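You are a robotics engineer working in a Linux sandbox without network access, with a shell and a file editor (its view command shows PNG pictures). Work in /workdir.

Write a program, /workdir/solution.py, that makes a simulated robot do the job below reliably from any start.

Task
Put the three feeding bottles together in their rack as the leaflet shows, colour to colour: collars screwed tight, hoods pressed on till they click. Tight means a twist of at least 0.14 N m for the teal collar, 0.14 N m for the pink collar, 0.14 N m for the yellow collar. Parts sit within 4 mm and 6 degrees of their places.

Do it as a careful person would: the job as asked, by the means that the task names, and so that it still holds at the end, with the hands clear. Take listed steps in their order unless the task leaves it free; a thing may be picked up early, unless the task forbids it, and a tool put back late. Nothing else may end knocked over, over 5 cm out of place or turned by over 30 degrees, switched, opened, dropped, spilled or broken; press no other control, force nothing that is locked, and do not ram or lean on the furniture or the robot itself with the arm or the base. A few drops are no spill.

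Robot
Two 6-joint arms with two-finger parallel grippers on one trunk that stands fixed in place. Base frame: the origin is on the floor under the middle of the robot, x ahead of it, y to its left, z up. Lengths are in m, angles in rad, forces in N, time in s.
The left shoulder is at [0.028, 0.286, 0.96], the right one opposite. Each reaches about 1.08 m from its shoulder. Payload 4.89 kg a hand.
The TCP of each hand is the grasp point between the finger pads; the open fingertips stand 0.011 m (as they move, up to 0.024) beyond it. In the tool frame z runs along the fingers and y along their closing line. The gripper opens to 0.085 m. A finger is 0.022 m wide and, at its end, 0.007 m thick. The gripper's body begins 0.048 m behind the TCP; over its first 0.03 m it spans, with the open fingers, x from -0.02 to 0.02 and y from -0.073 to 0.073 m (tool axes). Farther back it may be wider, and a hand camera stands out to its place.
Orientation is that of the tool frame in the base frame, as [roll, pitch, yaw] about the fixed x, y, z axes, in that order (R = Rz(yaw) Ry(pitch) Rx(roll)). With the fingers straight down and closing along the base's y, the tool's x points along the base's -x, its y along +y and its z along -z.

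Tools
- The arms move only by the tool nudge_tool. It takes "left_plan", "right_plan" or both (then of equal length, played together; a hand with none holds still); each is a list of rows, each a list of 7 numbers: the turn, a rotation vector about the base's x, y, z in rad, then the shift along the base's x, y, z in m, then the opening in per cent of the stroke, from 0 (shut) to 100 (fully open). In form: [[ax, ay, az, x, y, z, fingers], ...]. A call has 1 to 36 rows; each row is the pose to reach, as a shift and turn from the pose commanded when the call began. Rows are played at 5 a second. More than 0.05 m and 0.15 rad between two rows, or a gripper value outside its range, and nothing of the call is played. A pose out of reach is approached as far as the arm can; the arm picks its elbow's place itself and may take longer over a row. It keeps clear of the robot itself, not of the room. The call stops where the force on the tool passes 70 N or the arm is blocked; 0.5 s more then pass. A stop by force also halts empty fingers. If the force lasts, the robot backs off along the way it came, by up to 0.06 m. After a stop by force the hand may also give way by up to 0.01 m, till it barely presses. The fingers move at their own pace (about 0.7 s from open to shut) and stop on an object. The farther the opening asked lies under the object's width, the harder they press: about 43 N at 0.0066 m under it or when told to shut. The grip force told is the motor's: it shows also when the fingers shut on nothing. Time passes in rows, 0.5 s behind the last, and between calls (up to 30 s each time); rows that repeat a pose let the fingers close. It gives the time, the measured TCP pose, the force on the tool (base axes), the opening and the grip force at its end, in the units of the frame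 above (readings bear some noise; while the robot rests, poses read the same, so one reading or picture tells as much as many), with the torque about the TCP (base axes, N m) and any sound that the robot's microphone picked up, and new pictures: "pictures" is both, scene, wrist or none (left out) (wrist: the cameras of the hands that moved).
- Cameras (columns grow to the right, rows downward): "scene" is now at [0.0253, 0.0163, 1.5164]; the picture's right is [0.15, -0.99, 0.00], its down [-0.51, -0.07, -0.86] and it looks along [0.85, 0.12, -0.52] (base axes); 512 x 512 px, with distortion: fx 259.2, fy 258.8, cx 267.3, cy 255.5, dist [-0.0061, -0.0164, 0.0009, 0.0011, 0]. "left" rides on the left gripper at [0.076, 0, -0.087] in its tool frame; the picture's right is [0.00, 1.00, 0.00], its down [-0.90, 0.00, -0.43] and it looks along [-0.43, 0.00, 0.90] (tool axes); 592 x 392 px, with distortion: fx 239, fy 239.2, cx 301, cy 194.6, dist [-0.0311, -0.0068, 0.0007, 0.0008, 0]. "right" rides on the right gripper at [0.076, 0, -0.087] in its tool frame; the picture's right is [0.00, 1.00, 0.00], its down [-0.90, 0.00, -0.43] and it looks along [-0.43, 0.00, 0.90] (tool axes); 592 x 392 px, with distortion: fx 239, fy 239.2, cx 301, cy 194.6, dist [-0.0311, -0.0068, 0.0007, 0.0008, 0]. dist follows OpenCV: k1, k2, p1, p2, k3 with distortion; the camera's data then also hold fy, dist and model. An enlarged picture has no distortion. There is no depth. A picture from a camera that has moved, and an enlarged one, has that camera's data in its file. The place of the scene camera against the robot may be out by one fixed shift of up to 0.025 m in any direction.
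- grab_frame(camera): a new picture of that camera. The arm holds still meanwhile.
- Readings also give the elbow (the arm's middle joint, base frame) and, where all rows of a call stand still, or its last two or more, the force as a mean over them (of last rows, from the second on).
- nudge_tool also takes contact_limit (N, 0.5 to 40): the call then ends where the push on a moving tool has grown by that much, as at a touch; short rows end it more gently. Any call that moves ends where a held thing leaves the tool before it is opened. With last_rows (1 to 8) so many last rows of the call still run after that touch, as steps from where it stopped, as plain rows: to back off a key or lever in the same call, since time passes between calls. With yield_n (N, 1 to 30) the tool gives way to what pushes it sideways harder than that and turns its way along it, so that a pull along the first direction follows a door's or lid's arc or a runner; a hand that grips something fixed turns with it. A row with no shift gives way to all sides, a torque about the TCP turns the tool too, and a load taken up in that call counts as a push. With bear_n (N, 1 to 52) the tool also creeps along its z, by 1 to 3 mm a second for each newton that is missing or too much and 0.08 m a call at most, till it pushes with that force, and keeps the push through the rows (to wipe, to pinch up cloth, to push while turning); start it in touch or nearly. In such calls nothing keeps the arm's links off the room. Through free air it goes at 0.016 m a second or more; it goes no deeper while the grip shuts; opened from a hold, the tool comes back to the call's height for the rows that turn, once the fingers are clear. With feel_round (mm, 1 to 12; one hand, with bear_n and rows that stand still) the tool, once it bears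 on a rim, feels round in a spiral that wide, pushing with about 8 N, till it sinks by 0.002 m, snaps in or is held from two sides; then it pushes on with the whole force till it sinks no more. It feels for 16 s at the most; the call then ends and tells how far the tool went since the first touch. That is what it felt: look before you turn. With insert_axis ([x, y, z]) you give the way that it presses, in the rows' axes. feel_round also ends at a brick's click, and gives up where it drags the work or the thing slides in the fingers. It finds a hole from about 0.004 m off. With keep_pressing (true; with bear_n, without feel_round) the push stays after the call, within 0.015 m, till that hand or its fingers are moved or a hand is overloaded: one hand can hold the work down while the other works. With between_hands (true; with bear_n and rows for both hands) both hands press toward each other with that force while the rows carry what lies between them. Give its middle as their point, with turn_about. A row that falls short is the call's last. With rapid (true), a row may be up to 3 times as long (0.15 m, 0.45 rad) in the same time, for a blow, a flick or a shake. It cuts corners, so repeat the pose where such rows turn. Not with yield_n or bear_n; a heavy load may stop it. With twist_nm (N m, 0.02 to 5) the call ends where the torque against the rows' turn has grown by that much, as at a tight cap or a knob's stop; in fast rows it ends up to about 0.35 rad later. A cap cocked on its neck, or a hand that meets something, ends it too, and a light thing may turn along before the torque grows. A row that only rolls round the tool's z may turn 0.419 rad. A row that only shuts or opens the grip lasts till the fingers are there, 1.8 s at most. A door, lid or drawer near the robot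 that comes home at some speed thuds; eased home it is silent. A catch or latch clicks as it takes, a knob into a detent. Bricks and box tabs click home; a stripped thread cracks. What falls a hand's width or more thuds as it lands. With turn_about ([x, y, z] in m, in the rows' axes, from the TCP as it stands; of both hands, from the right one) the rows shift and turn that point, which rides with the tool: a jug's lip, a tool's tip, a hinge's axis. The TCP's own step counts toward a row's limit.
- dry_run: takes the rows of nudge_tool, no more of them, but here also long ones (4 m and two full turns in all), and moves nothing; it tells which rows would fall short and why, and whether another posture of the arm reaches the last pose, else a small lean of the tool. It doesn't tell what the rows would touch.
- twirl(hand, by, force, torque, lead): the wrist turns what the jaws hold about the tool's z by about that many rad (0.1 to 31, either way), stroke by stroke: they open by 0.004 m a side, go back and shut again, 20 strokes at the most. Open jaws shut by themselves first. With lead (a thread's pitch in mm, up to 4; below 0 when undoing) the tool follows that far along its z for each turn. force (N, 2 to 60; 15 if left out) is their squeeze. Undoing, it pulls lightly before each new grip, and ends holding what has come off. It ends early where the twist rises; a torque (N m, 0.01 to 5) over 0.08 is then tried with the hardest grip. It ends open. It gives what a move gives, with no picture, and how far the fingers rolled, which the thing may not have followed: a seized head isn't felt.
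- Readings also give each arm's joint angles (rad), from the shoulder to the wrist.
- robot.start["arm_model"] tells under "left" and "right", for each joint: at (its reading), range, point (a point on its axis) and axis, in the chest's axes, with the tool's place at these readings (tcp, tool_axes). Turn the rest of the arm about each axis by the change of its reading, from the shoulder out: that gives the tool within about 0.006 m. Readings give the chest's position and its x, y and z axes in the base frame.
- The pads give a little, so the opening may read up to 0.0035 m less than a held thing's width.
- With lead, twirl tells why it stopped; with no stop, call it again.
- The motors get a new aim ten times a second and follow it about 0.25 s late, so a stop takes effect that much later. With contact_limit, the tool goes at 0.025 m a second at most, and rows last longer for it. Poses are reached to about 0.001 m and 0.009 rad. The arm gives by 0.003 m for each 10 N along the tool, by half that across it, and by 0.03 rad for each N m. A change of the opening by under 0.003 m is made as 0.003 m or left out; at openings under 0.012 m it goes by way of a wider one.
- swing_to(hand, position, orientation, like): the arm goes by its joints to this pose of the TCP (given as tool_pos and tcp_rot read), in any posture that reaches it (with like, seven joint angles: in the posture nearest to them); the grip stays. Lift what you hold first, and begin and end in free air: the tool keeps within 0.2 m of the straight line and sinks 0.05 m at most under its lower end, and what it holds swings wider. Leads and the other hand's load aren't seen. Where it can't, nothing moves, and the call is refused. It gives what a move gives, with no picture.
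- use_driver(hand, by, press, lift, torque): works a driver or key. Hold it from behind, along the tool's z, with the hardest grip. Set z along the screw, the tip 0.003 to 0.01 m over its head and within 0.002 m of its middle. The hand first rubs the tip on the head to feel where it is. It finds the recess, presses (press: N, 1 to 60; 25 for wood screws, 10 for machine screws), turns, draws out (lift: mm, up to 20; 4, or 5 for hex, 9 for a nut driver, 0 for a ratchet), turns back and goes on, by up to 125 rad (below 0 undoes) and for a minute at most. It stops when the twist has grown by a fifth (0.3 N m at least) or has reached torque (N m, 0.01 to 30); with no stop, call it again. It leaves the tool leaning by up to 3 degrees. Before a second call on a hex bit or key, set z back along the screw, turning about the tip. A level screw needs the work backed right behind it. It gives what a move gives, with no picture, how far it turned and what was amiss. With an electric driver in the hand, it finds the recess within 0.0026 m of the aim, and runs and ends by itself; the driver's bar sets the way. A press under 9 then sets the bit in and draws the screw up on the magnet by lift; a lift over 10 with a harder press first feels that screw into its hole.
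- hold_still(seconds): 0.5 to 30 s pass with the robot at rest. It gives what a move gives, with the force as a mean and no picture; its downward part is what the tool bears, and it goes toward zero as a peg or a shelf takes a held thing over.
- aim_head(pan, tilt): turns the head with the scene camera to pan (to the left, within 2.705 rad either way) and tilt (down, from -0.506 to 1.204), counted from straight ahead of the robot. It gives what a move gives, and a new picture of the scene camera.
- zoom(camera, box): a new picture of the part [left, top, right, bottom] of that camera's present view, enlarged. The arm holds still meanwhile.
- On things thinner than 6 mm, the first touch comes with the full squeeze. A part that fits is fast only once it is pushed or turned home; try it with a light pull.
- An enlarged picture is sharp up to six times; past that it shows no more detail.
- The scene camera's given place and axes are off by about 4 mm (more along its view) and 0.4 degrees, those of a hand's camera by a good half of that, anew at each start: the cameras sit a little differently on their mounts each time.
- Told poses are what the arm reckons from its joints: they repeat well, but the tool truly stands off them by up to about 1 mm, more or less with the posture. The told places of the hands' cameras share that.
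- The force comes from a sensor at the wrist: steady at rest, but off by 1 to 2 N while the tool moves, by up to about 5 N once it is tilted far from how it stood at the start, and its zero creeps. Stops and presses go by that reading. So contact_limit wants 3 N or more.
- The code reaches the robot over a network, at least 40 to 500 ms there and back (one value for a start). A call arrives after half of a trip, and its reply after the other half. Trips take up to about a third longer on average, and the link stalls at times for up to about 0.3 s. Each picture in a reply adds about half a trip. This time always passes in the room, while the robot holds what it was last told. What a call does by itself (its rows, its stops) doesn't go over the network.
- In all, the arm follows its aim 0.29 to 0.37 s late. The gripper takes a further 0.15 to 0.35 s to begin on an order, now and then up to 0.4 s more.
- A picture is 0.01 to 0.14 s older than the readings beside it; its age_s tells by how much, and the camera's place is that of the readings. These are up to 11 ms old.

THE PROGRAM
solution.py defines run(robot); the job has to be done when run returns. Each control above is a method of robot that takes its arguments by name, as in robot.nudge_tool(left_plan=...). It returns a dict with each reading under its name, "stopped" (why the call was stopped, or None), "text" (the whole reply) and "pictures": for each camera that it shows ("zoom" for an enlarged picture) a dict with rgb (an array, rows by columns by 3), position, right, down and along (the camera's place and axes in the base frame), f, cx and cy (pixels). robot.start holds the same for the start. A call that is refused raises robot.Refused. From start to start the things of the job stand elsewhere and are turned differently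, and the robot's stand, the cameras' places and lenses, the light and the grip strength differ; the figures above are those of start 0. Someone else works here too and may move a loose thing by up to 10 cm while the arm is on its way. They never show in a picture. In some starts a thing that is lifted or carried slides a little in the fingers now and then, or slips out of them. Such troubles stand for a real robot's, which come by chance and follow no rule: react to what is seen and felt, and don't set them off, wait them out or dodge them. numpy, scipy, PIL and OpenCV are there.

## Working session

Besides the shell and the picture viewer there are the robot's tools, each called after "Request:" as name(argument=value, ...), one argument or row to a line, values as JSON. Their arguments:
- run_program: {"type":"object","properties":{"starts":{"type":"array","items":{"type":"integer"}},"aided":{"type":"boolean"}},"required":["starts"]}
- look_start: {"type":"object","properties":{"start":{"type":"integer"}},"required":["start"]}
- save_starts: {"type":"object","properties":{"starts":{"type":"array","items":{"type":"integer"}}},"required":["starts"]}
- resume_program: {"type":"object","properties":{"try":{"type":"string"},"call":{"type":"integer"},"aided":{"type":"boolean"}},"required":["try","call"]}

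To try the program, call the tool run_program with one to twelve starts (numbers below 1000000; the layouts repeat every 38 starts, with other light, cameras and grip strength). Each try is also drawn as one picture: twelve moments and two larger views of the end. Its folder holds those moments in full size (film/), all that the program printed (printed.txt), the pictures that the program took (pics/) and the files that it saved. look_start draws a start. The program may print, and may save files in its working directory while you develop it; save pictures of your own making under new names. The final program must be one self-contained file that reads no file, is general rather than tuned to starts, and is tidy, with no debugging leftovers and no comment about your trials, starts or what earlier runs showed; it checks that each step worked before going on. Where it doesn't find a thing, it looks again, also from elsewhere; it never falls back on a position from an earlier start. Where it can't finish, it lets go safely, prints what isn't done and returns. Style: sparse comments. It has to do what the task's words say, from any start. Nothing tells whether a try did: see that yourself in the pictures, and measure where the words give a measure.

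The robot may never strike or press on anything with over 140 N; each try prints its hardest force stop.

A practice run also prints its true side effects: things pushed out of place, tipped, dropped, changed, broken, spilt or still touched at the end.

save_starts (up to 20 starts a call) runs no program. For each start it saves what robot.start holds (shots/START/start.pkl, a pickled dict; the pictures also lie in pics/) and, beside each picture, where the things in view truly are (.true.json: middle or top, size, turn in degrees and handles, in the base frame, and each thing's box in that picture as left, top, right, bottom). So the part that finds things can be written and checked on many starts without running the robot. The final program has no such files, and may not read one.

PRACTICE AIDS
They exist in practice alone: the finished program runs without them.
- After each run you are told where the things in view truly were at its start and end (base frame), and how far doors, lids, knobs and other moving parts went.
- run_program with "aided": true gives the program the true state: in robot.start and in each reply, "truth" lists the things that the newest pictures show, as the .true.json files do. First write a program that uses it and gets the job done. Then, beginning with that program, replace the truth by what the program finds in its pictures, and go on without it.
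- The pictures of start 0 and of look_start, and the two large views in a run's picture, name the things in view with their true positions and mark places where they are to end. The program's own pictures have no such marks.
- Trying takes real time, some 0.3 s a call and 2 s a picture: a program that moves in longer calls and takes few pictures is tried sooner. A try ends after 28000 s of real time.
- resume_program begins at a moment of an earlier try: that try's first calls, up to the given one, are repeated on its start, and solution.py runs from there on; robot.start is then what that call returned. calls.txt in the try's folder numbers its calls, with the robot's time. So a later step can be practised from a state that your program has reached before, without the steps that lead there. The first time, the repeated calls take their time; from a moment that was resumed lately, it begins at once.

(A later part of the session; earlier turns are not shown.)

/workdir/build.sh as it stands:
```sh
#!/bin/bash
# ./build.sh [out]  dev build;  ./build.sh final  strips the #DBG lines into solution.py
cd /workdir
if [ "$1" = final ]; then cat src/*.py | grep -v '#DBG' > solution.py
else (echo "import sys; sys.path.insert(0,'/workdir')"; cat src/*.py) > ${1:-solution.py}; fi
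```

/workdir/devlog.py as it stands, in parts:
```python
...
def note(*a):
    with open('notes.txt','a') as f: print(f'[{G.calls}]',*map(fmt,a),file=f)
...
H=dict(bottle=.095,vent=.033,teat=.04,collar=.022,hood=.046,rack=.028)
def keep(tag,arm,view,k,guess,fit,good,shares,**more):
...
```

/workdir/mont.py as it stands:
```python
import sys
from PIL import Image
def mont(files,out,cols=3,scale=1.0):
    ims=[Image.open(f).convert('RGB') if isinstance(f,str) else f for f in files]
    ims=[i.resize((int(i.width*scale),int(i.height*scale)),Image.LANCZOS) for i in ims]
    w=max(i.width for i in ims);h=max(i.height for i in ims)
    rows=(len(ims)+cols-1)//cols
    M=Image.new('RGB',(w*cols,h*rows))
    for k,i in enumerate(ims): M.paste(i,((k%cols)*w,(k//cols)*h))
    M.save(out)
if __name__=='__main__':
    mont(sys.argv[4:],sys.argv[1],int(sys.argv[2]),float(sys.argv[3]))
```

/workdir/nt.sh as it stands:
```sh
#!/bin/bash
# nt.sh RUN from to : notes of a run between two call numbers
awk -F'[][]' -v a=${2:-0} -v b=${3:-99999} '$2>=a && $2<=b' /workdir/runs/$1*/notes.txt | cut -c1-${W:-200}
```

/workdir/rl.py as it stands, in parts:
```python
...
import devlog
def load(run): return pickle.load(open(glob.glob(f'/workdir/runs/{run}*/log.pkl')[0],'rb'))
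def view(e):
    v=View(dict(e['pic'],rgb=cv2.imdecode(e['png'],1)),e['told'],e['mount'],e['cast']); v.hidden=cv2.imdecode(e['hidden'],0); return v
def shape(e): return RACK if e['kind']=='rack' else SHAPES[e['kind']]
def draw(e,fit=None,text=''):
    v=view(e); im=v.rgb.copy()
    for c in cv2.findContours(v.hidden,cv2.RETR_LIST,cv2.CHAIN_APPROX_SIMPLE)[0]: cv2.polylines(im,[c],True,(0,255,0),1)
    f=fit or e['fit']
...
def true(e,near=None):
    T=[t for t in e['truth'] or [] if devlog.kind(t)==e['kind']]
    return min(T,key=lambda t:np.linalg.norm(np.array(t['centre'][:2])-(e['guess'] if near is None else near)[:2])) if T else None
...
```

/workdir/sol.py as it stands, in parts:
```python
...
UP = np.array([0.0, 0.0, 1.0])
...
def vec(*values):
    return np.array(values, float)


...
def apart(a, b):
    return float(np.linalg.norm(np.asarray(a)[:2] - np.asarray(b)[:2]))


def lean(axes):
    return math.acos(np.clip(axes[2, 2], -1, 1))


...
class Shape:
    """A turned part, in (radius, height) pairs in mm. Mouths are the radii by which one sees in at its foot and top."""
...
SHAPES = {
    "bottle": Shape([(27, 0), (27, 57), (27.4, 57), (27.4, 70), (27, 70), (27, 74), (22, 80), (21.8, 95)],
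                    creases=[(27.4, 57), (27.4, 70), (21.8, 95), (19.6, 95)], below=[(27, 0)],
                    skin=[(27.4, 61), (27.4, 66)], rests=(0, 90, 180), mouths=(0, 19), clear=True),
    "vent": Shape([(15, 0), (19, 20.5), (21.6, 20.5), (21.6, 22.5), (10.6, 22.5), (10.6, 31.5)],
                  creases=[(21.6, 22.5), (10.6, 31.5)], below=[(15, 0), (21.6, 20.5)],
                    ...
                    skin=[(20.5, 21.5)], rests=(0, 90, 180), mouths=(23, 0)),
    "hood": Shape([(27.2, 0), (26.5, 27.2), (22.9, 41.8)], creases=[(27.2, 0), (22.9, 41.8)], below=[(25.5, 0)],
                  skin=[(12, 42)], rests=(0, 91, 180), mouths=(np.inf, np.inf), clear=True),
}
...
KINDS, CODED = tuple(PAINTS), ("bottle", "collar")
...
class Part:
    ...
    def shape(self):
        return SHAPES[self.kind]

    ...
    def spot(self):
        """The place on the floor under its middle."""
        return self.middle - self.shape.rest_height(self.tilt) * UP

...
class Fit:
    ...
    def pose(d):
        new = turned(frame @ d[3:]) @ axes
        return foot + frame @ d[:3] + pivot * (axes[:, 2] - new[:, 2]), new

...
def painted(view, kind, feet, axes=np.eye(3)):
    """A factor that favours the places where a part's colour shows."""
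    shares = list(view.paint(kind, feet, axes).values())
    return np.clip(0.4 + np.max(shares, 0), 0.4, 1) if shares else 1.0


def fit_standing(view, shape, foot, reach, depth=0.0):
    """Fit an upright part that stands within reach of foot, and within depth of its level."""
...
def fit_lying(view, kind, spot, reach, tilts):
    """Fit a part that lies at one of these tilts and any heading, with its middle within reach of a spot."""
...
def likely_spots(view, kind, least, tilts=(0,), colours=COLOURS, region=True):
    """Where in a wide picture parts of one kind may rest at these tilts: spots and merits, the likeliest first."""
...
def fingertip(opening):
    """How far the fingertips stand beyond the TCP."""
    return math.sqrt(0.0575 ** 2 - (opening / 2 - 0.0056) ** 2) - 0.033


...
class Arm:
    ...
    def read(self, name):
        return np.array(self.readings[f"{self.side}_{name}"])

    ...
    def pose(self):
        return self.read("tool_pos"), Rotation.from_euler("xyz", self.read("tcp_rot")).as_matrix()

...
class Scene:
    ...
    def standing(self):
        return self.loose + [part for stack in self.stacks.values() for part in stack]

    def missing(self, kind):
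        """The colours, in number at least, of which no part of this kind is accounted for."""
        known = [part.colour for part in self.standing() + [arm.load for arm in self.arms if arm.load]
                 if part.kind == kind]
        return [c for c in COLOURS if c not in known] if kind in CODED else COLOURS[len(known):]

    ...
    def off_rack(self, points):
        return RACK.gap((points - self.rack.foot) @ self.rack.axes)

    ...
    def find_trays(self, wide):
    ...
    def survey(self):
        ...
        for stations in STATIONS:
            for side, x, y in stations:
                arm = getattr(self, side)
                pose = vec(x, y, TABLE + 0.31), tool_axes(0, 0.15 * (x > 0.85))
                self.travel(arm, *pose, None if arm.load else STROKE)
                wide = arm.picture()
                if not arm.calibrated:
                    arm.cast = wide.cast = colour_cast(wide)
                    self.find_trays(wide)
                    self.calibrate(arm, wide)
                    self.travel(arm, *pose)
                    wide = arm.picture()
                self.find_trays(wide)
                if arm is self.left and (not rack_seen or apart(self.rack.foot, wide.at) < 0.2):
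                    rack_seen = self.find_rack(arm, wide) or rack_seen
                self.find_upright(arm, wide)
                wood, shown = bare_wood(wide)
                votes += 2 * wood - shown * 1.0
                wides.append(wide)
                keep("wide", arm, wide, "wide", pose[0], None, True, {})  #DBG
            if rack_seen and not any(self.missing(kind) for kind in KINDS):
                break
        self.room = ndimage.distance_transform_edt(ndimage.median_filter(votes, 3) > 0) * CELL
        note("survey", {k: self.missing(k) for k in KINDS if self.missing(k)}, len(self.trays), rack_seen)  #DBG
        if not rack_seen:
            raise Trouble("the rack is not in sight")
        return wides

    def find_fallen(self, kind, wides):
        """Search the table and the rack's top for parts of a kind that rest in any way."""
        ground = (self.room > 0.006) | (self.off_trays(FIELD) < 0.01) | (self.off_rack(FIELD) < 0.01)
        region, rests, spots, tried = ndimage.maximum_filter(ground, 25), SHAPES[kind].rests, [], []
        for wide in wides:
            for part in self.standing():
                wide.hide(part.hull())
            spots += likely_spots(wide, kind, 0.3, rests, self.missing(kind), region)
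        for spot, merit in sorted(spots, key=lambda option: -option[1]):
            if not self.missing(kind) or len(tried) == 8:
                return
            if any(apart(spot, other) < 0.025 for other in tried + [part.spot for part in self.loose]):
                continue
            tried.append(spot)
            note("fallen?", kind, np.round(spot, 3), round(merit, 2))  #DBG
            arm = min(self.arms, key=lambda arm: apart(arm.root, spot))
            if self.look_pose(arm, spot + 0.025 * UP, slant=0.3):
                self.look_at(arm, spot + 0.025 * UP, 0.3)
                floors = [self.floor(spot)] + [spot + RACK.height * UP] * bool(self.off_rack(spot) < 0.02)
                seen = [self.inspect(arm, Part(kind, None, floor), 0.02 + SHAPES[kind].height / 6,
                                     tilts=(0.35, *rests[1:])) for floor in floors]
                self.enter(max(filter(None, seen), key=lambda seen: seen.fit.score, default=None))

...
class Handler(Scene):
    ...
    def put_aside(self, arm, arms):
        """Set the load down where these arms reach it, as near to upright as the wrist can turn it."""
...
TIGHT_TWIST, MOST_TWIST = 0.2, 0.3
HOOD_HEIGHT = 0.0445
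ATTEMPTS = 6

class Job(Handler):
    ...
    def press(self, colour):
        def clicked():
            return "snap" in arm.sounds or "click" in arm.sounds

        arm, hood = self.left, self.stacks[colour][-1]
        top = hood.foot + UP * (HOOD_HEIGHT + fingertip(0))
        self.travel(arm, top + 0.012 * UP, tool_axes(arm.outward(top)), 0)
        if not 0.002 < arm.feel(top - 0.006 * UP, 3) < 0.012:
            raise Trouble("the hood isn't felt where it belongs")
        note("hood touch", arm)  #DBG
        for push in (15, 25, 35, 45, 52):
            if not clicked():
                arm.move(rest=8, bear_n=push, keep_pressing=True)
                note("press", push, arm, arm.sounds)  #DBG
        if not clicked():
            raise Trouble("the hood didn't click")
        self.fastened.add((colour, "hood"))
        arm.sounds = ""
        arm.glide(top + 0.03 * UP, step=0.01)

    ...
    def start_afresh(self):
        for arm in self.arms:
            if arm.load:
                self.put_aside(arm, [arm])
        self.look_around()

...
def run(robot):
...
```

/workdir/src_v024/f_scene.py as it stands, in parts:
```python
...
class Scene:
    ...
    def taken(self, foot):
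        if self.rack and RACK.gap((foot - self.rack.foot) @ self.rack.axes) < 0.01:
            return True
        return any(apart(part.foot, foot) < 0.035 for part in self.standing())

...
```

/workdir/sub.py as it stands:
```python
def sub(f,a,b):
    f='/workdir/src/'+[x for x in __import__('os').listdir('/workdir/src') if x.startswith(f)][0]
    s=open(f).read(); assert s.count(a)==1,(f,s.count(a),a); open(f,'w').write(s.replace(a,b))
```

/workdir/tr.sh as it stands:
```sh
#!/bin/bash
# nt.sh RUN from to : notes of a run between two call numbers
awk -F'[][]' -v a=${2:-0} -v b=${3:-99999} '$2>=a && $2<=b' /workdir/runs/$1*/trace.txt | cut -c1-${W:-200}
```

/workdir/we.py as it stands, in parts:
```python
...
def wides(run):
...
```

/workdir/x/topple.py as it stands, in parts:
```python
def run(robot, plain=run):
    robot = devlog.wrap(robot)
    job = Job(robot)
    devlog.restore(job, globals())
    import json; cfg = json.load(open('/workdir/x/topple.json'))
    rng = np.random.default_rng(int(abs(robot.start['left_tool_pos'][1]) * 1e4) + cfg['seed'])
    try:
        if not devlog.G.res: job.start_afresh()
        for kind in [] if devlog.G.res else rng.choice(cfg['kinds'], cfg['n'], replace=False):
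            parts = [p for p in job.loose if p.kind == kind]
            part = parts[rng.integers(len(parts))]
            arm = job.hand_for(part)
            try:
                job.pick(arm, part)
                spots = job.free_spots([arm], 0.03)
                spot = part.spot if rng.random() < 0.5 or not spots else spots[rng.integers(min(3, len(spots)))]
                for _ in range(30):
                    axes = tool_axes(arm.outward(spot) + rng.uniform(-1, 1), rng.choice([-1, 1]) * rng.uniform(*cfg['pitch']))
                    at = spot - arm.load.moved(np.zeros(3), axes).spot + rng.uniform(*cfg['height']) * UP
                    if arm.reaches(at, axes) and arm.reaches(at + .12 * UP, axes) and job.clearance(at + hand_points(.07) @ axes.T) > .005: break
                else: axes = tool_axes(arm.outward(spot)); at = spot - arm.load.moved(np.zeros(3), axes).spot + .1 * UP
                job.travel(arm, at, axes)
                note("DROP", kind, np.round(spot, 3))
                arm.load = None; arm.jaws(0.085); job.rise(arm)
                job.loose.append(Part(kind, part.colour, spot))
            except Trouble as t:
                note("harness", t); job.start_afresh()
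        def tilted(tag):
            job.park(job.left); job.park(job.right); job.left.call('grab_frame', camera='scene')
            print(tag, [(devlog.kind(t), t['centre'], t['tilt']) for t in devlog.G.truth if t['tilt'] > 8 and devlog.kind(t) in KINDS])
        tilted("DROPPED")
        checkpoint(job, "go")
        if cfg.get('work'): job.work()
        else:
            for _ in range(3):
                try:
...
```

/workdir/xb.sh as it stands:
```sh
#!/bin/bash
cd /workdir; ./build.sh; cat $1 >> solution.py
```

Request:
resume_program(
  try="029_start16",
  call=95,
  aided=true,
)

```text
start 16: the program ran to its end; ended at 520 s after 174 calls; force stops 0; side effects: none; picture: runs/030_start16/film.png
truly, at the start (base frame, m): bottle rack middle [0.796, 0.227, 0.754], turned -33.0 degrees; teal feeding bottle middle [0.855, 0.505, 0.791], turned -90.0 degrees; air vent middle [0.727, 0.553, 0.76], turned -30.0 degrees; bottle teat middle [0.687, 0.075, 0.76], turned 101.0 degrees; pink feeding bottle middle [0.825, 0.413, 0.791], turned 179.0 degrees; air vent middle [0.76, 0.484, 0.76], turned 100.0 degrees; bottle teat middle [0.712, -0.106, 0.764], turned -91.0 degrees; yellow feeding bottle middle [0.855, 0.59, 0.791], turned -90.0 degrees; air vent middle [0.735, 0.42, 0.76], turned -90.0 degrees; bottle teat middle [0.711, -0.191, 0.764], turned -91.0 degrees; teal collar middle [0.791, -0.192, 0.755], turned -91.0 degrees; bottle hood middle [0.873, -0.023, 0.767], turned -91.0 degrees; pink collar middle [0.793, -0.022, 0.755], turned -91.0 degrees; bottle hood middle [0.872, -0.108, 0.767], turned -91.0 degrees; yellow collar middle [0.794, -0.096, 0.755], turned -9.0 degrees; bottle hood middle [0.871, -0.193, 0.767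], turned -91.0 degrees
truly, at the end (base frame, m): bottle rack middle [0.796, 0.227, 0.754], turned -33.0 degrees; teal feeding bottle middle [0.855, 0.505, 0.791], turned -90.0 degrees; air vent middle [0.727, 0.553, 0.76], turned -30.0 degrees; bottle teat middle [0.653, 0.723, 0.76], turned 14.0 degrees; pink feeding bottle middle [0.825, 0.413, 0.791], turned 179.0 degrees; air vent middle [0.772, 0.488, 0.76], turned 37.0 degrees; bottle teat middle [0.712, -0.106, 0.764], turned -91.0 degrees; yellow feeding bottle middle [0.855, 0.59, 0.791], turned -90.0 degrees; air vent middle [0.735, 0.42, 0.76], turned -90.0 degrees; bottle teat middle [0.711, -0.191, 0.764], turned -91.0 degrees; teal collar middle [0.791, -0.192, 0.755], turned -91.0 degrees; bottle hood middle [0.873, -0.023, 0.767], turned -91.0 degrees; pink collar middle [0.793, -0.022, 0.755], turned -91.0 degrees; bottle hood middle [0.872, -0.108, 0.767], turned -91.0 degrees; yellow collar middle [0.793, -0.126, 0.755], turned -27.0 degrees; bottle hood middle [0.871, -0.193, 0.767], turned -91.0 degrees
DROPPED [('teat', [0.645, 0.13, 0.752], 116), ('vent', [0.805, 0.107, 0.759], 71)]
AFTER []
END calls 269 clock 519.3
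```

```bash
cd /workdir && python3 - <<'E'
s=open('/workdir/x/topple.py').read()
s=s.replace("parts = [p for p in job.loose if p.kind == kind]","parts = [p for p in job.loose if p.kind == kind and not hasattr(p, 'fake') and not p.tilt]\n            if not parts: continue").replace("job.loose.append(Part(kind, part.colour, spot))","job.loose.append(Part(kind, part.colour, spot)); job.loose[-1].fake = True")
s=s.replace("""            except Trouble as t:
                note("harness", t); job.start_afresh()""","""            except Trouble as t:
                note("harness", t)
                if arm.load: job.put_aside(arm, [arm])""")
open('/workdir/x/topple.py','w').write(s)
E
echo '{"seed":0,"kinds":["collar","collar","hood","hood"],"n":4,"pitch":[0.85,1.4],"height":[0.01,0.07]}' > x/topple.json; ./xb.sh x/topple.py
```

```text
(no output)
```

Request:
run_program(
  starts=[19,20,21],
  aided=true,
)

```text
start 19: the program ran to its end; ended at 353 s after 201 calls; force stops 0; side effects: fb hood2 on the floor; picture: runs/031_start19/film.png
truly, at the start (base frame, m): bottle rack middle [0.841, 0.2, 0.754], turned -95.0 degrees; teal feeding bottle middle [0.912, 0.497, 0.791], turned -86.0 degrees; air vent middle [0.808, 0.598, 0.76], turned -24.0 degrees; bottle teat middle [0.76, -0.02, 0.764], turned -90.0 degrees; pink feeding bottle middle [0.918, 0.412, 0.791], turned -86.0 degrees; air vent middle [0.81, 0.468, 0.76], turned -102.0 degrees; bottle teat middle [0.76, -0.105, 0.764], turned -90.0 degrees; yellow feeding bottle middle [0.906, 0.582, 0.791], turned -86.0 degrees; air vent middle [0.798, 0.404, 0.76], turned -86.0 degrees; bottle teat middle [0.76, -0.19, 0.764], turned -90.0 degrees; teal collar middle [0.84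, -0.19, 0.755], turned -90.0 degrees; bottle hood middle [0.92, -0.02, 0.767], turned -90.0 degrees; pink collar middle [0.84, -0.02, 0.755], turned -90.0 degrees; bottle hood middle [0.92, -0.105, 0.767], turned -90.0 degrees; yellow collar middle [0.84, -0.105, 0.755], turned -90.0 degrees; bottle hood middle [0.92, -0.19, 0.767], turned -90.0 degrees
truly, at the end (base frame, m): bottle rack middle [0.841, 0.2, 0.754], turned -95.0 degrees; teal feeding bottle middle [0.912, 0.497, 0.791], turned -86.0 degrees; air vent middle [0.808, 0.598, 0.76], turned -24.0 degrees; bottle teat middle [0.76, -0.02, 0.764], turned -90.0 degrees; pink feeding bottle middle [0.918, 0.412, 0.791], turned -86.0 degrees; air vent middle [0.814, 0.469, 0.76], turned -103.0 degrees; bottle teat middle [0.76, -0.105, 0.764], turned -90.0 degrees; yellow feeding bottle middle [0.906, 0.582, 0.791], turned -86.0 degrees; air vent middle [0.798, 0.404, 0.76], turned -86.0 degrees; bottle teat middle [0.76, -0.19, 0.764], turned -90.0 degrees; bottle hood middle [0.765, 0.462, 0.767], turned -29.0 degrees; pink collar middle [0.84, -0.02, 0.755], turned -90.0 degrees; bottle hood middle [0.92, -0.105, 0.767], turned -90.0 degrees; yellow collar middle [0.842, -0.12, 0.755], turned -138.0 degrees; bottle hood middle [0.652, -0.553, 0.028], turned -78.0 degrees
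DROPPED [('collar', [0.953, 0.247, 0.061], 180), ('hood', [0.765, 0.462, 0.767], 180), ('hood', [0.652, -0.553, 0.028], 90)]
AFTER [('hood', [0.765, 0.462, 0.767], 180), ('hood', [0.652, -0.553, 0.028], 90)]
END calls 201 clock 352.6

start 20: the program ran to its end; ended at 542 s after 304 calls; force stops 0; side effects: fb hood2 on the floor; picture: runs/031_start20/film.png
truly, at the start (base frame, m): bottle rack middle [0.856, 0.259, 0.754], turned -176.0 degrees; teal feeding bottle middle [0.905, 0.555, 0.791], turned -90.0 degrees; air vent middle [0.759, 0.647, 0.76], turned 177.0 degrees; bottle teat middle [0.773, 0.04, 0.764], turned -89.0 degrees; pink feeding bottle middle [0.888, 0.469, 0.791], turned -122.0 degrees; air vent middle [0.819, 0.553, 0.76], turned 125.0 degrees; bottle teat middle [0.757, -0.048, 0.764], turned -12.0 degrees; yellow feeding bottle middle [0.905, 0.64, 0.791], turned -90.0 degrees; air vent middle [0.785, 0.47, 0.76], turned -90.0 degrees; bottle teat middle [0.776, -0.13, 0.764], turned -89.0 degrees; teal collar middle [0.856, -0.129, 0.755], turned -89.0 degrees; bottle hood middle [0.933, 0.043, 0.767], turned -89.0 degrees; pink collar middle [0.853, 0.041, 0.755], turned -89.0 degrees; bottle hood middle [0.934, -0.042, 0.767], turned -89.0 degrees; yellow collar middle [0.854, -0.044, 0.755], turned -89.0 degrees; bottle hood middle [0.936, -0.127, 0.767], turned -89.0 degrees
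truly, at the end (base frame, m): bottle rack middle [0.856, 0.259, 0.754], turned -176.0 degrees; teal feeding bottle middle [0.905, 0.555, 0.791], turned -90.0 degrees; air vent middle [0.759, 0.647, 0.76], turned 178.0 degrees; bottle teat middle [0.773, 0.04, 0.764], turned -89.0 degrees; pink feeding bottle middle [0.888, 0.469, 0.791], turned -122.0 degrees; air vent middle [0.821, 0.543, 0.76], turned 128.0 degrees; bottle teat middle [0.757, -0.048, 0.764], turned -12.0 degrees; yellow feeding bottle middle [0.905, 0.64, 0.791], turned -90.0 degrees; air vent middle [0.785, 0.47, 0.76], turned -90.0 degrees; bottle teat middle [0.776, -0.13, 0.764], turned -89.0 degrees; teal collar middle [0.663, 0.808, 0.751], turned -175.0 degrees; bottle hood middle [0.783, 0.578, 0.767], turned -94.0 degrees; pink collar middle [0.853, 0.041, 0.755], turned -89.0 degrees; bottle hood middle [0.934, -0.042, 0.767], turned -89.0 degrees; yellow collar middle [0.872, -0.037, 0.755], turned -30.0 degrees
DROPPED []
the collar is no longer where it was
AFTER [('collar', [0.663, 0.808, 0.751], 180), ('hood', [0.783, 0.578, 0.767], 180)]
END calls 304 clock 541.6

start 21: the program ran to its end; ended at 433 s after 216 calls; force stops 0; side effects: none; picture: runs/031_start21/film.png
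truly, at the start (base frame, m): bottle rack middle [0.787, 0.225, 0.754], turned 53.0 degrees; teal feeding bottle middle [0.855, 0.505, 0.791], turned -90.0 degrees; air vent middle [0.752, 0.582, 0.76], turned -165.0 degrees; bottle teat middle [0.814, 0.054, 0.76], turned -158.0 degrees; pink feeding bottle middle [0.88, 0.42, 0.791], turned -97.0 degrees; air vent middle [0.76, 0.5, 0.76], turned 146.0 degrees; bottle teat middle [0.716, -0.039, 0.764], turned 73.0 degrees; yellow feeding bottle middle [0.844, 0.609, 0.791], turned 50.0 degrees; air vent middle [0.735, 0.42, 0.76], turned -90.0 degrees; bottle teat middle [0.715, -0.196, 0.764], turned -88.0 degrees; teal collar middle [0.795, -0.194, 0.755], turned -88.0 degrees; bottle hood middle [0.87, -0.021, 0.767], turned -88.0 degrees; pink collar middle [0.79, -0.024, 0.755], turned -88.0 degrees; bottle hood middle [0.872, -0.106, 0.767], turned -88.0 degrees; yellow collar middle [0.792, -0.109, 0.755], turned -88.0 degrees; bottle hood middle [0.875, -0.191, 0.767], turned -88.0 degrees
truly, at the end (base frame, m): bottle rack middle [0.787, 0.225, 0.754], turned 53.0 degrees; teal feeding bottle middle [0.855, 0.505, 0.791], turned -90.0 degrees; air vent middle [0.752, 0.582, 0.76], turned -165.0 degrees; bottle teat middle [0.814, 0.054, 0.76], turned -158.0 degrees; pink feeding bottle middle [0.88, 0.42, 0.791], turned -97.0 degrees; air vent middle [0.76, 0.5, 0.76], turned 146.0 degrees; bottle teat middle [0.716, -0.039, 0.764], turned 73.0 degrees; yellow feeding bottle middle [0.844, 0.609, 0.791], turned 50.0 degrees; air vent middle [0.735, 0.42, 0.76], turned -90.0 degrees; bottle teat middle [0.715, -0.196, 0.764], turned -88.0 degrees; teal collar middle [0.827, -0.21, 0.755], turned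 -43.0 degrees; bottle hood middle [0.87, -0.021, 0.767], turned -88.0 degrees; pink collar middle [0.817, -0.048, 0.755], turned -95.0 degrees; bottle hood middle [0.872, -0.106, 0.767], turned -88.0 degrees; yellow collar middle [0.792, -0.109, 0.755], turned -88.0 degrees; bottle hood middle [0.635, -0.372, 0.763], turned -40.0 degrees
DROPPED [('hood', [0.635, -0.372, 0.763], 180)]
AFTER [('hood', [0.635, -0.372, 0.763], 180)]
END calls 216 clock 432.8
```

```bash
cd /workdir && cat > /tmp/m.py <<'E'
import sys; sys.path.insert(0,'/workdir')
from rl import *
ims=[]
for r in('031_start19','031_start20','031_start21'):
    for e in load(r):
        if e['tag']!='inspect' or e['kind'] not in('hood','collar'): continue
        t=true(e)
        if t and t['tilt']>8 and apart(t['centre'],e['guess'])<.03:
            v=view(e); c=np.array(t['centre']); k=e['kind']; fl=vec(c[0],c[1],.744 if c[2]>.766 or abs(c[2]-.755)<.001 else .74)
            f=fit_lying(v,k,fl,.012,[np.pi]); u=fit_standing(v,SHAPES[k],fl,.012)
            print(r,e['call'],k,t['tilt'],e['good'],'logged %.2f lean %.0f'%(e['fit'][2],np.degrees(lean(e['fit'][1]))),'up %.2f down %.2f'%(u.score,f.score),np.round((f.foot+f.axes[:,2]*devlog.H[k]/2-c)*1e3,1),'dist %.2f'%np.linalg.norm(v.at-c),e['rivals'])
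            ims.append(draw(e,(f.foot,f.axes,f.score)))
mont(ims[:6],'/workdir/v/a.png',3,1)
E
python3 /tmp/m.py; grep -B4 TROUBLE runs/031_start20/notes.txt | cut -c1-140;  grep "stock\|survey" runs/031_start*/notes.txt | cut -c1-140
```

```text
031_start19 137 hood 180 True logged 0.51 lean 0 up 0.51 down 0.63 [-0.1 -1.1 -3.7] dist 0.38 [(0.51, 0.0)]
031_start20 127 collar 180 False logged 0.46 lean 0 up 0.46 down 0.76 [-0.7  0.2  0.3] dist 0.50 [(0.46, 0.0)]
031_start20 139 hood 180 True logged 0.56 lean 0 up 0.57 down 0.63 [ 0.2  0.2 -3.4] dist 0.38 [(0.56, 0.0)]
031_start20 172 collar 180 False logged 0.46 lean 0 up 0.46 down 0.77 [-0.7 -0.1  0.3] dist 0.47 [(0.46, 0.0)]
031_start20 202 collar 180 True logged 0.67 lean 180 up 0.51 down 0.67 [-1.1  0.   1.1] dist 0.26 [(0.52, 0.0), (0.67, 3.14)]
031_start20 207 collar 180 True logged 0.67 lean 179 up 0.56 down 0.65 [-0.5  0.2  0.5] dist 0.24 [(0.66, 3.14), (0.48, 0.0), (0.67, 3.13)]
031_start20 210 collar 180 True logged 0.76 lean 179 up 0.68 down 0.78 [ 0.8  1.6 -1.6] dist 0.14 [(0.76, 3.12)]
031_start20 212 collar 180 True logged 0.59 lean 176 up 0.64 down 0.62 [ 8.7  5.1 -1.8] dist 0.13 [(0.59, 3.07)]
031_start20 246 collar 180 False logged 0.45 lean 0 up 0.45 down 0.75 [0.3 0.2 0.3] dist 0.49 [(0.45, 0.0)]
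031_start20 257 hood 180 True logged 0.54 lean 0 up 0.57 down 0.64 [-0.1  0.  -4.6] dist 0.38 [(0.54, 0.0)]
031_start20 289 collar 180 False logged 0.52 lean 0 up 0.53 down 0.72 [-0.7 -1.   0.7] dist 0.43 [(0.52, 0.0)]
031_start20 302 collar 180 False logged 0.45 lean 0 up 0.51 down 0.88 [-0.8 -0.6  0.1] dist 0.25 [(0.45, 0.0), (0.51, 1.56)]
[219]    moved [-0.6  0.1  2.9] L p=709.7 760.0 821.5 F=0.0 -1.5 1.2 Tz=-0.16 w=53.6 g=20
[221] stop touch L p=711.9 759.2 774.6 F=0.0 -1.2 2.4 Tz=-0.14 w=53.6 g=20
[221] lower collar short 0.9 L p=711.9 759.2 774.6 F=0.0 -1.2 2.4 Tz=-0.14 w=53.6 g=20
[225] inspect L collar NO [703.1 780.6 768.1] s0.22 v1.00 lean89 t0.40 FALSE
[225] TROUBLE the collar is no longer where it was
runs/031_start19/notes.txt:[48] survey {} 2 True
runs/031_start19/notes.txt:[48] stock [0, 0, 0] {}
runs/031_start19/notes.txt:[193] survey {'collar': ['teal'], 'hood': ('yellow',)} 2 True
runs/031_start19/notes.txt:[199] stock [0, 0, 0] {'collar': ['teal']}
runs/031_start20/notes.txt:[48] survey {} 2 True
runs/031_start20/notes.txt:[48] stock [0, 0, 0] {}
runs/031_start20/notes.txt:[200] survey {'collar': ['teal'], 'hood': ('yellow',)} 2 True
runs/031_start20/notes.txt:[205] stock [0, 0, 0] {}
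runs/031_start20/notes.txt:[300] survey {'collar': ['teal']} 2 True
runs/031_start20/notes.txt:[302] stock [0, 0, 0] {'collar': ['teal']}
runs/031_start21/notes.txt:[52] survey {} 2 True
runs/031_start21/notes.txt:[52] stock [0, 0, 0] {}
runs/031_start21/notes.txt:[176] survey {'bottle': ['yellow']} 2 True
runs/031_start21/notes.txt:[214] stock [0, 0, 0] {}
```

View /workdir/v/a.png

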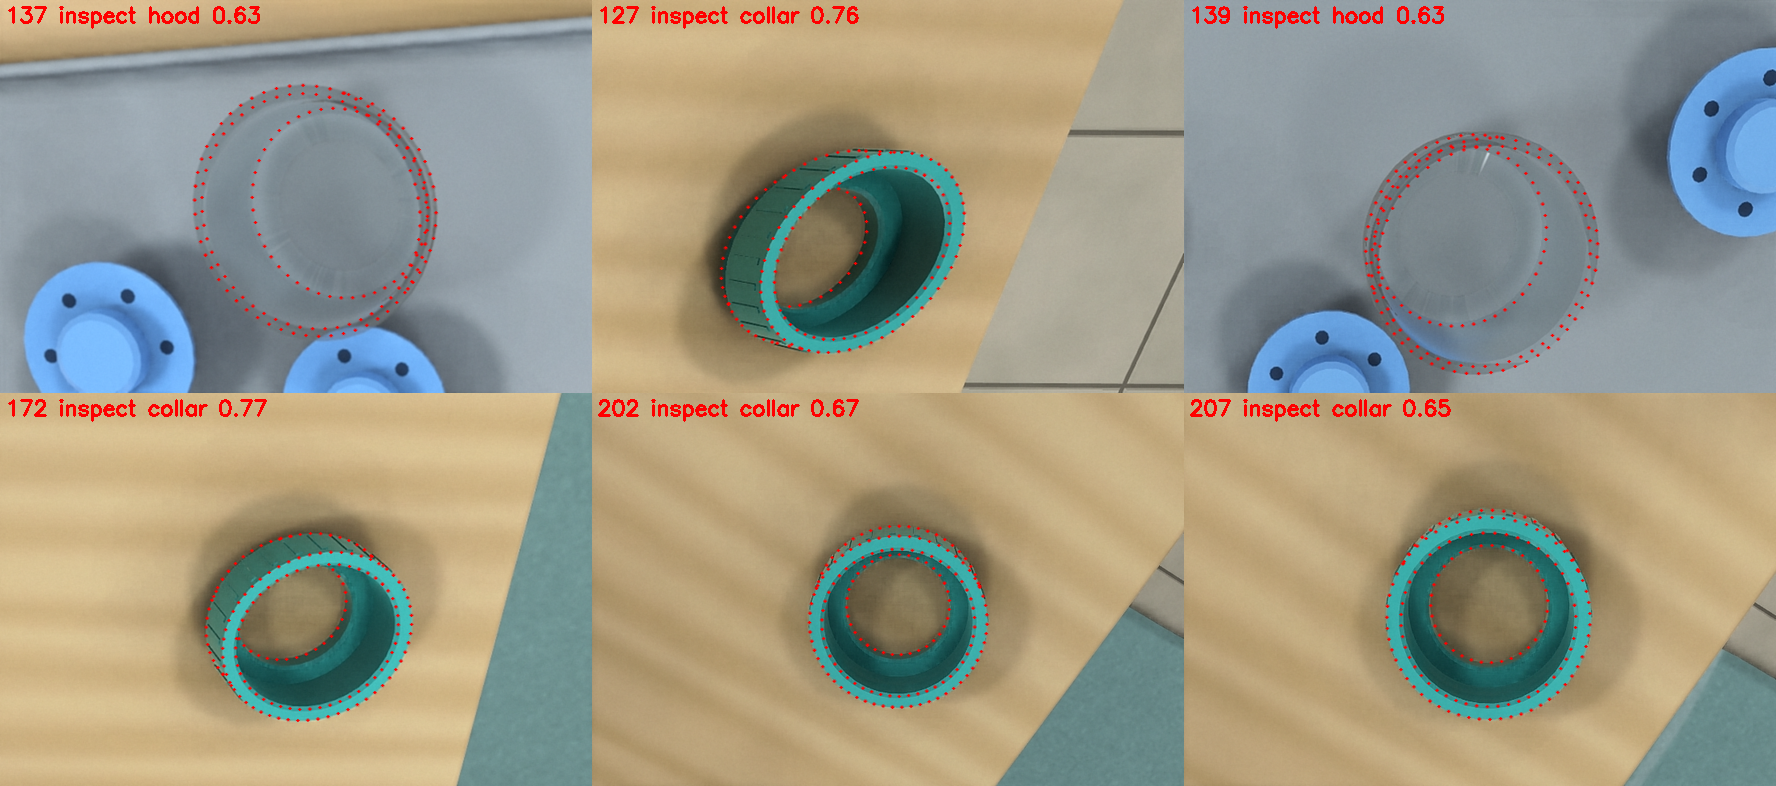

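```bash
cd /workdir && W=170 ./tr.sh 031_start20 208 224 | cut -c1-150; W=130 ./nt.sh 031_start20 210 218; W=130 ./nt.sh 031_start21 100 214 | grep "bottle\|hood" | grep -v "NO.*FALSE" | head -20
```

```text
[208] nudge l 8 d= -32.0 -19.1 -9.0 r=0.25 o=68.0 | p= 769.1 827.5 881.8 y=-2.35 F= 0.6 -2.9 1.3 T=0.28 w=68.4 g=0  
[209] nudge l 31 d= 0.4 -0.1 -90.3 r=0.00 o=68.0 cont=4.0 | p= 769.0 827.3 791.7 y=-2.35 F= 0.1 -3.2 1.6 T=0.29 w=68.4 g=0  
[211] nudge l 10 d= -0.5 -0.8 -28.7 r=0.00 o=68.0 cont=4.0 | p= 769.6 826.3 762.5 y=-2.35 F= 0.7 -3.3 1.7 T=0.33 w=68.4 g=0  
[213] nudge l 2 d= 0.0 0.0 0.0 r=0.00 o=49.0 | p= 769.5 826.2 762.6 y=-2.35 F= 0.8 -3.2 1.6 T=0.33 w=53.6 g=20  
[214] nudge l 6 d= 0.0 0.0 30.0 r=0.00 o=49.0 | p= 769.2 826.0 792.8 y=-2.35 F= -0.2 -3.2 0.9 T=0.23 w=53.6 g=20  
[215] nudge l 6 d= 0.0 0.0 100.6 r=0.00 o=49.0 | p= 769.4 826.2 893.1 y=-2.35 F= 0.5 -2.7 0.3 T=0.27 w=53.6 g=20  
[217] nudge l 18 d= -59.1 -66.2 8.2 r=-1.01 o=49.0 | p= 710.2 759.9 901.9 y=2.59 F= 0.1 -1.2 0.9 T=-0.14 w=53.6 g=20  
[218] nudge l 27 d= 0.1 0.1 -80.3 r=0.00 o=49.0 cont=4.0 | p= 709.7 760.0 821.5 y=2.59 F= 0.0 -1.5 1.2 T=-0.16 w=53.6 g=20  
[220] nudge l 2 d= 2.2 -1.1 2.2 r=-0.00 o=49.0 | p= 712.3 758.5 823.1 y=2.59 F= 0.1 -1.8 1.2 T=-0.18 w=53.6 g=20  
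[221] nudge l 17 d= -0.4 0.4 -50.4 r=0.00 o=49.0 cont=4.0 | p= 711.9 759.2 774.6 y=2.59 F= 0.0 -1.2 2.4 T=-0.14 w=53.6 g=20  (left hand): the force on
[222] nudge l 2 d= 0.0 0.0 0.0 r=0.00 o=68.0 | p= 711.9 759.3 774.7 y=2.58 F= -0.2 -1.6 1.9 T=-0.15 w=68.0 g=0  
[223] nudge l 6 d= 0.0 0.0 106.5 r=0.00 o=68.0 | p= 712.1 759.1 881.1 y=2.58 F= 0.1 -1.7 1.0 T=-0.19 w=68.0 g=0  
[224] nudge l 13 d= 17.3 19.5 26.6 r=0.97 o=85.0 | p= 728.8 779.1 907.9 y=-2.65 F= -0.6 -1.3 0.3 T=-0.01 w=84.8 g=0  
[210] inspect L collar ok [773.  830.9 763.2] s0.76 v1.00 lean179 t0.48 err -1.8 -0.8 1.2 t180
[212] inspect L collar ok [772.  829.5 764. ] s0.59 v1.00 lean176 t0.08 err -2.4 -2.1 2.1 t180
[213] grip collar tilt 3.07 cost 2.9 gap 74 swing 0.3 pitch 0.70 L p=769.5 826.2 762.6 F=0.8 -3.2 1.6 Tz=0.33 w=53.6 g=20
[216] held L collar ok [772.5 829.1 894.5] s0.59 v0.70 lean176  err -2.0 -2.4 1.5 t180
[216]    moved [-0.  -0.1  0.1] L p=769.4 826.2 893.1 F=0.5 -2.7 0.3 Tz=0.27 w=53.6 g=20
[216] aside collar [0.702 0.765 0.74 ] upright at -2.50 rest 1.57 -0.9337482161684982
[100] inspect L hood ok [869.3 -21.4 744.9] s0.65 v1.00 lean0  err -0.7 -0.4 0.9 t0
[103] inspect L hood ok [869.4 -20.9 744.8] s0.75 v1.00 lean0  err -0.6 0.1 0.8 t0
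[105] harness something is in the way of gripping the hood
[119] inspect R hood ok [ 871.8 -106.7  744.5] s0.72 v1.00 lean0  err -0.2 -0.7 0.5 t0
[120] inspect R hood ok [869.4 -21.9 744.4] s0.69 v0.96 lean0  err -0.6 -0.9 0.4 t0
[133] inspect L bottle ok [880.3 418.8 743.3] s0.87 v1.00 lean0 p1.00 err 0.3 -1.2 -0.2 t0
[138] inspect L hood ok [861.5 624.5 744.8] s0.54 v1.00 lean0  FALSE
[142] inspect L bottle ok [855.4 506.4 743.1] s0.72 v1.00 lean0 t0.89 err 0.4 1.4 -0.4 t0
[176] survey {'bottle': ['yellow']} 2 True
[197] fallen? bottle [0.972 0.69  0.74 ] 0.46
[199] fallen? bottle [0.867 0.66  0.74 ] 0.42
[201] fallen? bottle [1.008 0.687 0.74 ] 0.4
[203] fallen? bottle [1.08  0.687 0.74 ] 0.4
[205] fallen? bottle [0.819 0.336 0.74 ] 0.35
[208] fallen? bottle [ 0.816 -0.075  0.74 ] 0.33
[211] fallen? bottle [0.822 0.582 0.74 ] 0.33
[214] inspect L bottle ok [844.7 609.5 743.5] s0.77 v1.00 lean0 y1.00 err 0.7 0.5 -0.0 t0
```

```bash
cd /workdir && cat > we2.py <<'E'
"""wide-stage ranks of true upright parts in logged wide pictures: we2.py kinds RUNs"""
from rl import *
for r in sys.argv[2:]:
  for e in [e for e in load(r) if e['tag']=='wide'][:int(__import__('os').environ.get('N',3))]:
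    v=view(e)
    for kind in sys.argv[1].split(','):
        T=[np.array(t['centre']) for t in e['truth'] if devlog.kind(t)==kind and t['tilt']<4 and t['centre'][2]<.792]
        P=likely_spots(v,kind,.2)[:9]
        print(r,e['call'],e['side'][0],kind,len(T),*[f"{m:.2f}"+('*%.0f'%(min(apart(c,p) for c in T)*1e3) if T and min(apart(c,p) for c in T)<.03 else '') for p,m in P])
E
N=6 python3 we2.py bottle 031_start21 031_start19 | grep " l "; cat > /tmp/m.py <<'E'
import sys; sys.path.insert(0,'/workdir')
from rl import *
e=[e for e in load('031_start20') if e['call']==302][0]; v=view(e); print(e['guess'],true(e)['centre'],e['reach'])
for t in e['tilts']:
    f=fit_lying(v,'collar',e['guess'],e['reach'],[t]); print(t,f.score,painted(v,'collar',f.foot,f.axes),f.foot)
E
python3 /tmp/m.py; W=130 ./nt.sh 031_start21 125 143 | grep bottle
```

```text
031_start21 48 l bottle 3 0.28
031_start21 52 l bottle 3 0.31 0.20
031_start21 138 l bottle 3
031_start21 147 l bottle 3 0.22 0.21
031_start19 45 l bottle 3
031_start19 48 l bottle 3 0.34 0.24 0.22 0.20
031_start19 141 l bottle 3
031_start19 150 l bottle 3 0.31 0.22
[0.69  0.798 0.74 ] [0.663, 0.808, 0.751] 0.023583333333333335
0.35 0.41496993275513294 1.0 [0.66104144 0.80634326 0.74923423]
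1.5707963267948966 0.5144024714554751 0.9333333333333333 [0.66082355 0.79978327 0.76736889]
3.141592653589793 0.3702671208930667 0.4 [0.66268283 0.81151607 0.76144265]
[133] inspect L bottle ok [880.3 418.8 743.3] s0.87 v1.00 lean0 p1.00 err 0.3 -1.2 -0.2 t0
[134] inspect L bottle NO [960.2 705.5 740. ] s0.23 v0.64 lean0  FALSE
[135] inspect L bottle NO [961.6 735.9 739.9] s0.22 v0.91 lean0 y0.22 FALSE
[136] inspect L bottle NO [1077.4  173.6  740. ] s0.21 v0.36 lean0 t0.18 p0.35 FALSE
[137] inspect L bottle NO [930.8 749.9 739.9] s0.19 v1.00 lean0 y0.10 FALSE
[142] inspect L bottle ok [855.4 506.4 743.1] s0.72 v1.00 lean0 t0.89 err 0.4 1.4 -0.4 t0
[143] inspect L bottle NO [ 814.  -155.6  744. ] s0.20 v0.93 lean0 t0.29 FALSE
```

```bash
cd /workdir && python3 - <<'E'
from sub import sub
sub('f_','''                wides.append(wide)
                keep("wide", arm, wide, "wide", pose[0], None, True, {})  #DBG
''','''                wides.append(wide)
''')
sub('f_','''                self.find_trays(wide)
                if arm is self.left and''','''                keep("wide", arm, wide, "wide", pose[0], None, True, {})  #DBG
                self.find_trays(wide)
                if arm is self.left and''')
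sub('f_','''0.02 + SHAPES[kind].height / 6,''','''0.03 + SHAPES[kind].height / 12,''')
s=open('rl.py').read()
s=s.replace("def load(run): return pickle.load(open(glob.glob(f'/workdir/runs/{run}*/log.pkl')[0],'rb'))","""def load(run):
    d=glob.glob(f'/workdir/runs/{run}*/log.pkl')[0]; L=pickle.load(open(d,'rb'))
    if run[:3] in('030','031'):
        P=pickle.load(open(d.replace('log.pkl','state.pkl'),'rb'))['start']['pictures']
        for e in L:
            if e['tag']=='wide': e['pic']={k:v for k,v in P[e['side']].items() if k!='rgb'}
    return L""")
open('rl.py','w').write(s)
E
./build.sh sol.py; N=6 python3 we2.py bottle,hood 031_start21 031_start19 031_start20 | grep " l bottle\| r hood"
```

```text
031_start21 26 r hood 3 0.88 0.87 0.80*2 0.76*3 0.75 0.74 0.69*0 0.60 0.58
031_start21 48 l bottle 3 0.75*1 0.35*1 0.33 0.28 0.26 0.24 0.23 0.22 0.22
031_start21 52 l bottle 3 0.75*2 0.73*1 0.64*3 0.44 0.42 0.40 0.37 0.36 0.34
031_start21 125 r hood 2 0.90 0.88 0.77 0.74 0.73*3 0.65*3 0.63 0.62 0.57
031_start21 138 l bottle 3 0.73*3 0.35 0.28 0.25 0.25 0.24 0.22 0.21 0.21
031_start21 147 l bottle 3 0.75*2 0.72*1 0.64*3 0.37 0.37 0.37 0.36 0.33 0.32
031_start19 23 r hood 3 0.86 0.86 0.74*2 0.74 0.74*3 0.71 0.69*2 0.62 0.56
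031_start19 45 l bottle 3 0.71*3 0.39*0 0.36 0.34*2 0.25 0.23 0.22 0.22
031_start19 48 l bottle 3 0.70*1 0.68*1 0.64*0 0.40 0.40 0.39 0.36 0.35 0.32
031_start19 124 r hood 1 0.88 0.75*2 0.73 0.70 0.67 0.56 0.54 0.52 0.51
031_start19 141 l bottle 3 0.71*3 0.37*3 0.35 0.31*2 0.26 0.23 0.23 0.21
031_start19 150 l bottle 3 0.70*1 0.65*1 0.64*0 0.39 0.38 0.35 0.34 0.32 0.29
031_start20 24 r hood 3 0.81 0.75 0.70*3 0.69 0.66 0.65*4 0.64*3 0.57 0.48
031_start20 45 l bottle 3 0.67*1 0.57*1 0.41*2 0.40 0.39 0.32 0.23 0.23 0.21
031_start20 48 l bottle 3 0.63*2 0.61*3 0.61*5 0.41 0.39 0.38 0.38 0.32 0.31
031_start20 122 r hood 3 0.72 0.66 0.65 0.65*1 0.54 0.49 0.48 0.48 0.45
031_start20 142 l bottle 3 0.70*1 0.60*1 0.46 0.44 0.40 0.39*2 0.32 0.29 0.24
031_start20 152 l bottle 3 0.65*2 0.61*3 0.61*3 0.40 0.39 0.39 0.33 0.32 0.28
```

```bash
cd /workdir && cat > /tmp/p6.py <<'E'
from sub import sub
sub('f_','''        twin = any(np.linalg.norm(part.middle - other.middle) < 0.02 for other in self.loose)
        if twin or not (part.colour in missing if part.kind in CODED else missing):
            return False
        self.loose.append(part)
        return True
''','''        if self.taken(part.middle, part.kind, 0.025) or not (part.colour in missing if part.kind in CODED else missing):
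            return False
        self.loose = [other for other in self.loose if apart(part.middle, other.middle) > 0.025] + [part]
        return True
''')
sub('f_','''    def enter(self, seen):
''','''    def taken(self, spot, kind, reach):
        """Whether a loose part is known near a spot. A hood, told by its outline alone, yields to other kinds."""
        return any(apart(part.middle, spot) < reach and (part.kind != "hood" or kind == "hood") for part in self.loose)

    def enter(self, seen):
''')
sub('f_','''                taken = any(apart(part.middle, foot) < 0.035 for part in self.standing())
                if self.missing(kind) and misses < 5 and not taken and not (self.rack and self.off_rack(foot) < 0.01):
''','''                taken = self.taken(foot, kind, 0.035) or self.rack and self.off_rack(foot) < 0.01
                if self.missing(kind) and misses < 5 and not taken:
''')
sub('f_','''            if any(apart(spot, other) < 0.025 for other in tried + [part.spot for part in self.loose]):
''','''            if self.taken(spot, kind, 0.025) or any(apart(spot, other) < 0.025 for other in tried):
''')
E
python3 /tmp/p6.py; ./build.sh sol.py; cat > /tmp/m.py <<'E'
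import sys; sys.path.insert(0,'/workdir')
from rl import *
import sol
E=[]
for r in('031_start19','031_start20','028_start14','028_start0','029_start18'):
    for e in load(r):
        if e['tag']=='inspect' and e['kind']=='hood' and e['guess'][2]<.75:
            t=true(e)
            if t and apart(t['centre'],e['guess'])<.012 and (t['tilt']>170 or t['tilt']<2 and len(e['tilts'])): E.append((e,t,view(e)))
base=[(27.2, 0), (26.5, 27.2)]
for name,prof,cr,be in(('old',base+[(22.9,41.8)],[(27.2,0),(22.9,41.8)],[(25.5,0)]),
   ('a',base+[(22.9,41.8),(21,45.3)],[(27.2,0),(22.9,41.8)],[(25.5,0)]),
   ('b',base+[(22.9,41.8),(19,45.3)],[(27.2,0),(22.9,41.8)],[(25.5,0)]),
   ('c',base+[(22.9,41.8),(21,45.3)],[(27.2,0),(21,45.3)],[(25.5,0)]),
   ('d',base+[(22.9,41.8),(21,45.3)],[(27.2,0),(22.9,41.8)],[(24.8,0)])):
    SHAPES['hood']=Shape(prof,cr,be,[(12,42)],(0,91,180),(np.inf,np.inf),True); U=[];D=[]
    for e,t,v in E:
        c=np.array(t['centre']); fl=vec(c[0],c[1],c[2]-.023)
        f=fit_lying(v,'hood',fl,.008,[np.pi]); u=fit_standing(v,SHAPES['hood'],fl,.008)
        (D if t['tilt']>170 else U).append((u.score,f.score,apart((f if t['tilt']>170 else u).foot,c)*1e3))
    U=np.array(U);D=np.array(D)
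    print(name,len(U),'upright: up med %.2f min %.2f, margin min %.2f med %.2f err %.1f'%(np.median(U[:,0]),U[:,0].min(),(U[:,0]-U[:,1]).min(),np.median(U[:,0]-U[:,1]),U[:,2].mean()),'| inverted',np.round(D,2).tolist())
E
python3 /tmp/m.py
```

```text
old 26 upright: up med 0.69 min 0.50, margin min 0.07 med 0.23 err 1.0 | inverted [[0.5, 0.63, 1.55], [0.56, 0.68, 0.5], [0.54, 0.65, 0.88]]
a 26 upright: up med 0.69 min 0.50, margin min 0.08 med 0.30 err 0.9 | inverted [[0.5, 0.65, 1.24], [0.56, 0.68, 1.05], [0.54, 0.68, 0.81]]
b 26 upright: up med 0.69 min 0.50, margin min 0.08 med 0.30 err 1.0 | inverted [[0.5, 0.65, 1.24], [0.56, 0.68, 1.05], [0.54, 0.68, 0.81]]
c 26 upright: up med 0.57 min 0.48, margin min 0.01 med 0.18 err 1.5 | inverted [[0.49, 0.61, 1.21], [0.47, 0.65, 1.05], [0.47, 0.65, 0.3]]
d 26 upright: up med 0.69 min 0.50, margin min 0.07 med 0.25 err 0.9 | inverted [[0.5, 0.69, 0.57], [0.56, 0.73, 0.96], [0.54, 0.72, 0.41]]
```

```bash
cd /workdir && cat > /tmp/p7.py <<'E'
from sub import sub
sub('b_','''Shape([(27.2, 0), (26.5, 27.2), (22.9, 41.8)], creases=[(27.2, 0), (22.9, 41.8)], below=[(25.5, 0)],
                  skin=[(12, 42)], rests''','''Shape([(27.2, 0), (26.5, 27.2), (22.9, 41.8), (21, 45.3)], creases=[(27.2, 0), (22.9, 41.8)],
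                  below=[(24.8, 0)], skin=[], rests''')
sub('g_','''HOOD_HEIGHT = 0.0445
''','')
sub('g_','''hood.foot + UP * (HOOD_HEIGHT + fingertip(0))''','''hood.foot + UP * (hood.shape.height + fingertip(0))''')
E
python3 /tmp/p7.py; ./build.sh; ./build.sh sol.py; python3 -c "import sol"; echo '{"run":"029_start16","call":95,"state":95,"until":400,"cap":1300}' > resume.json; cp -r src src_v032
```

```text
(no output)
```

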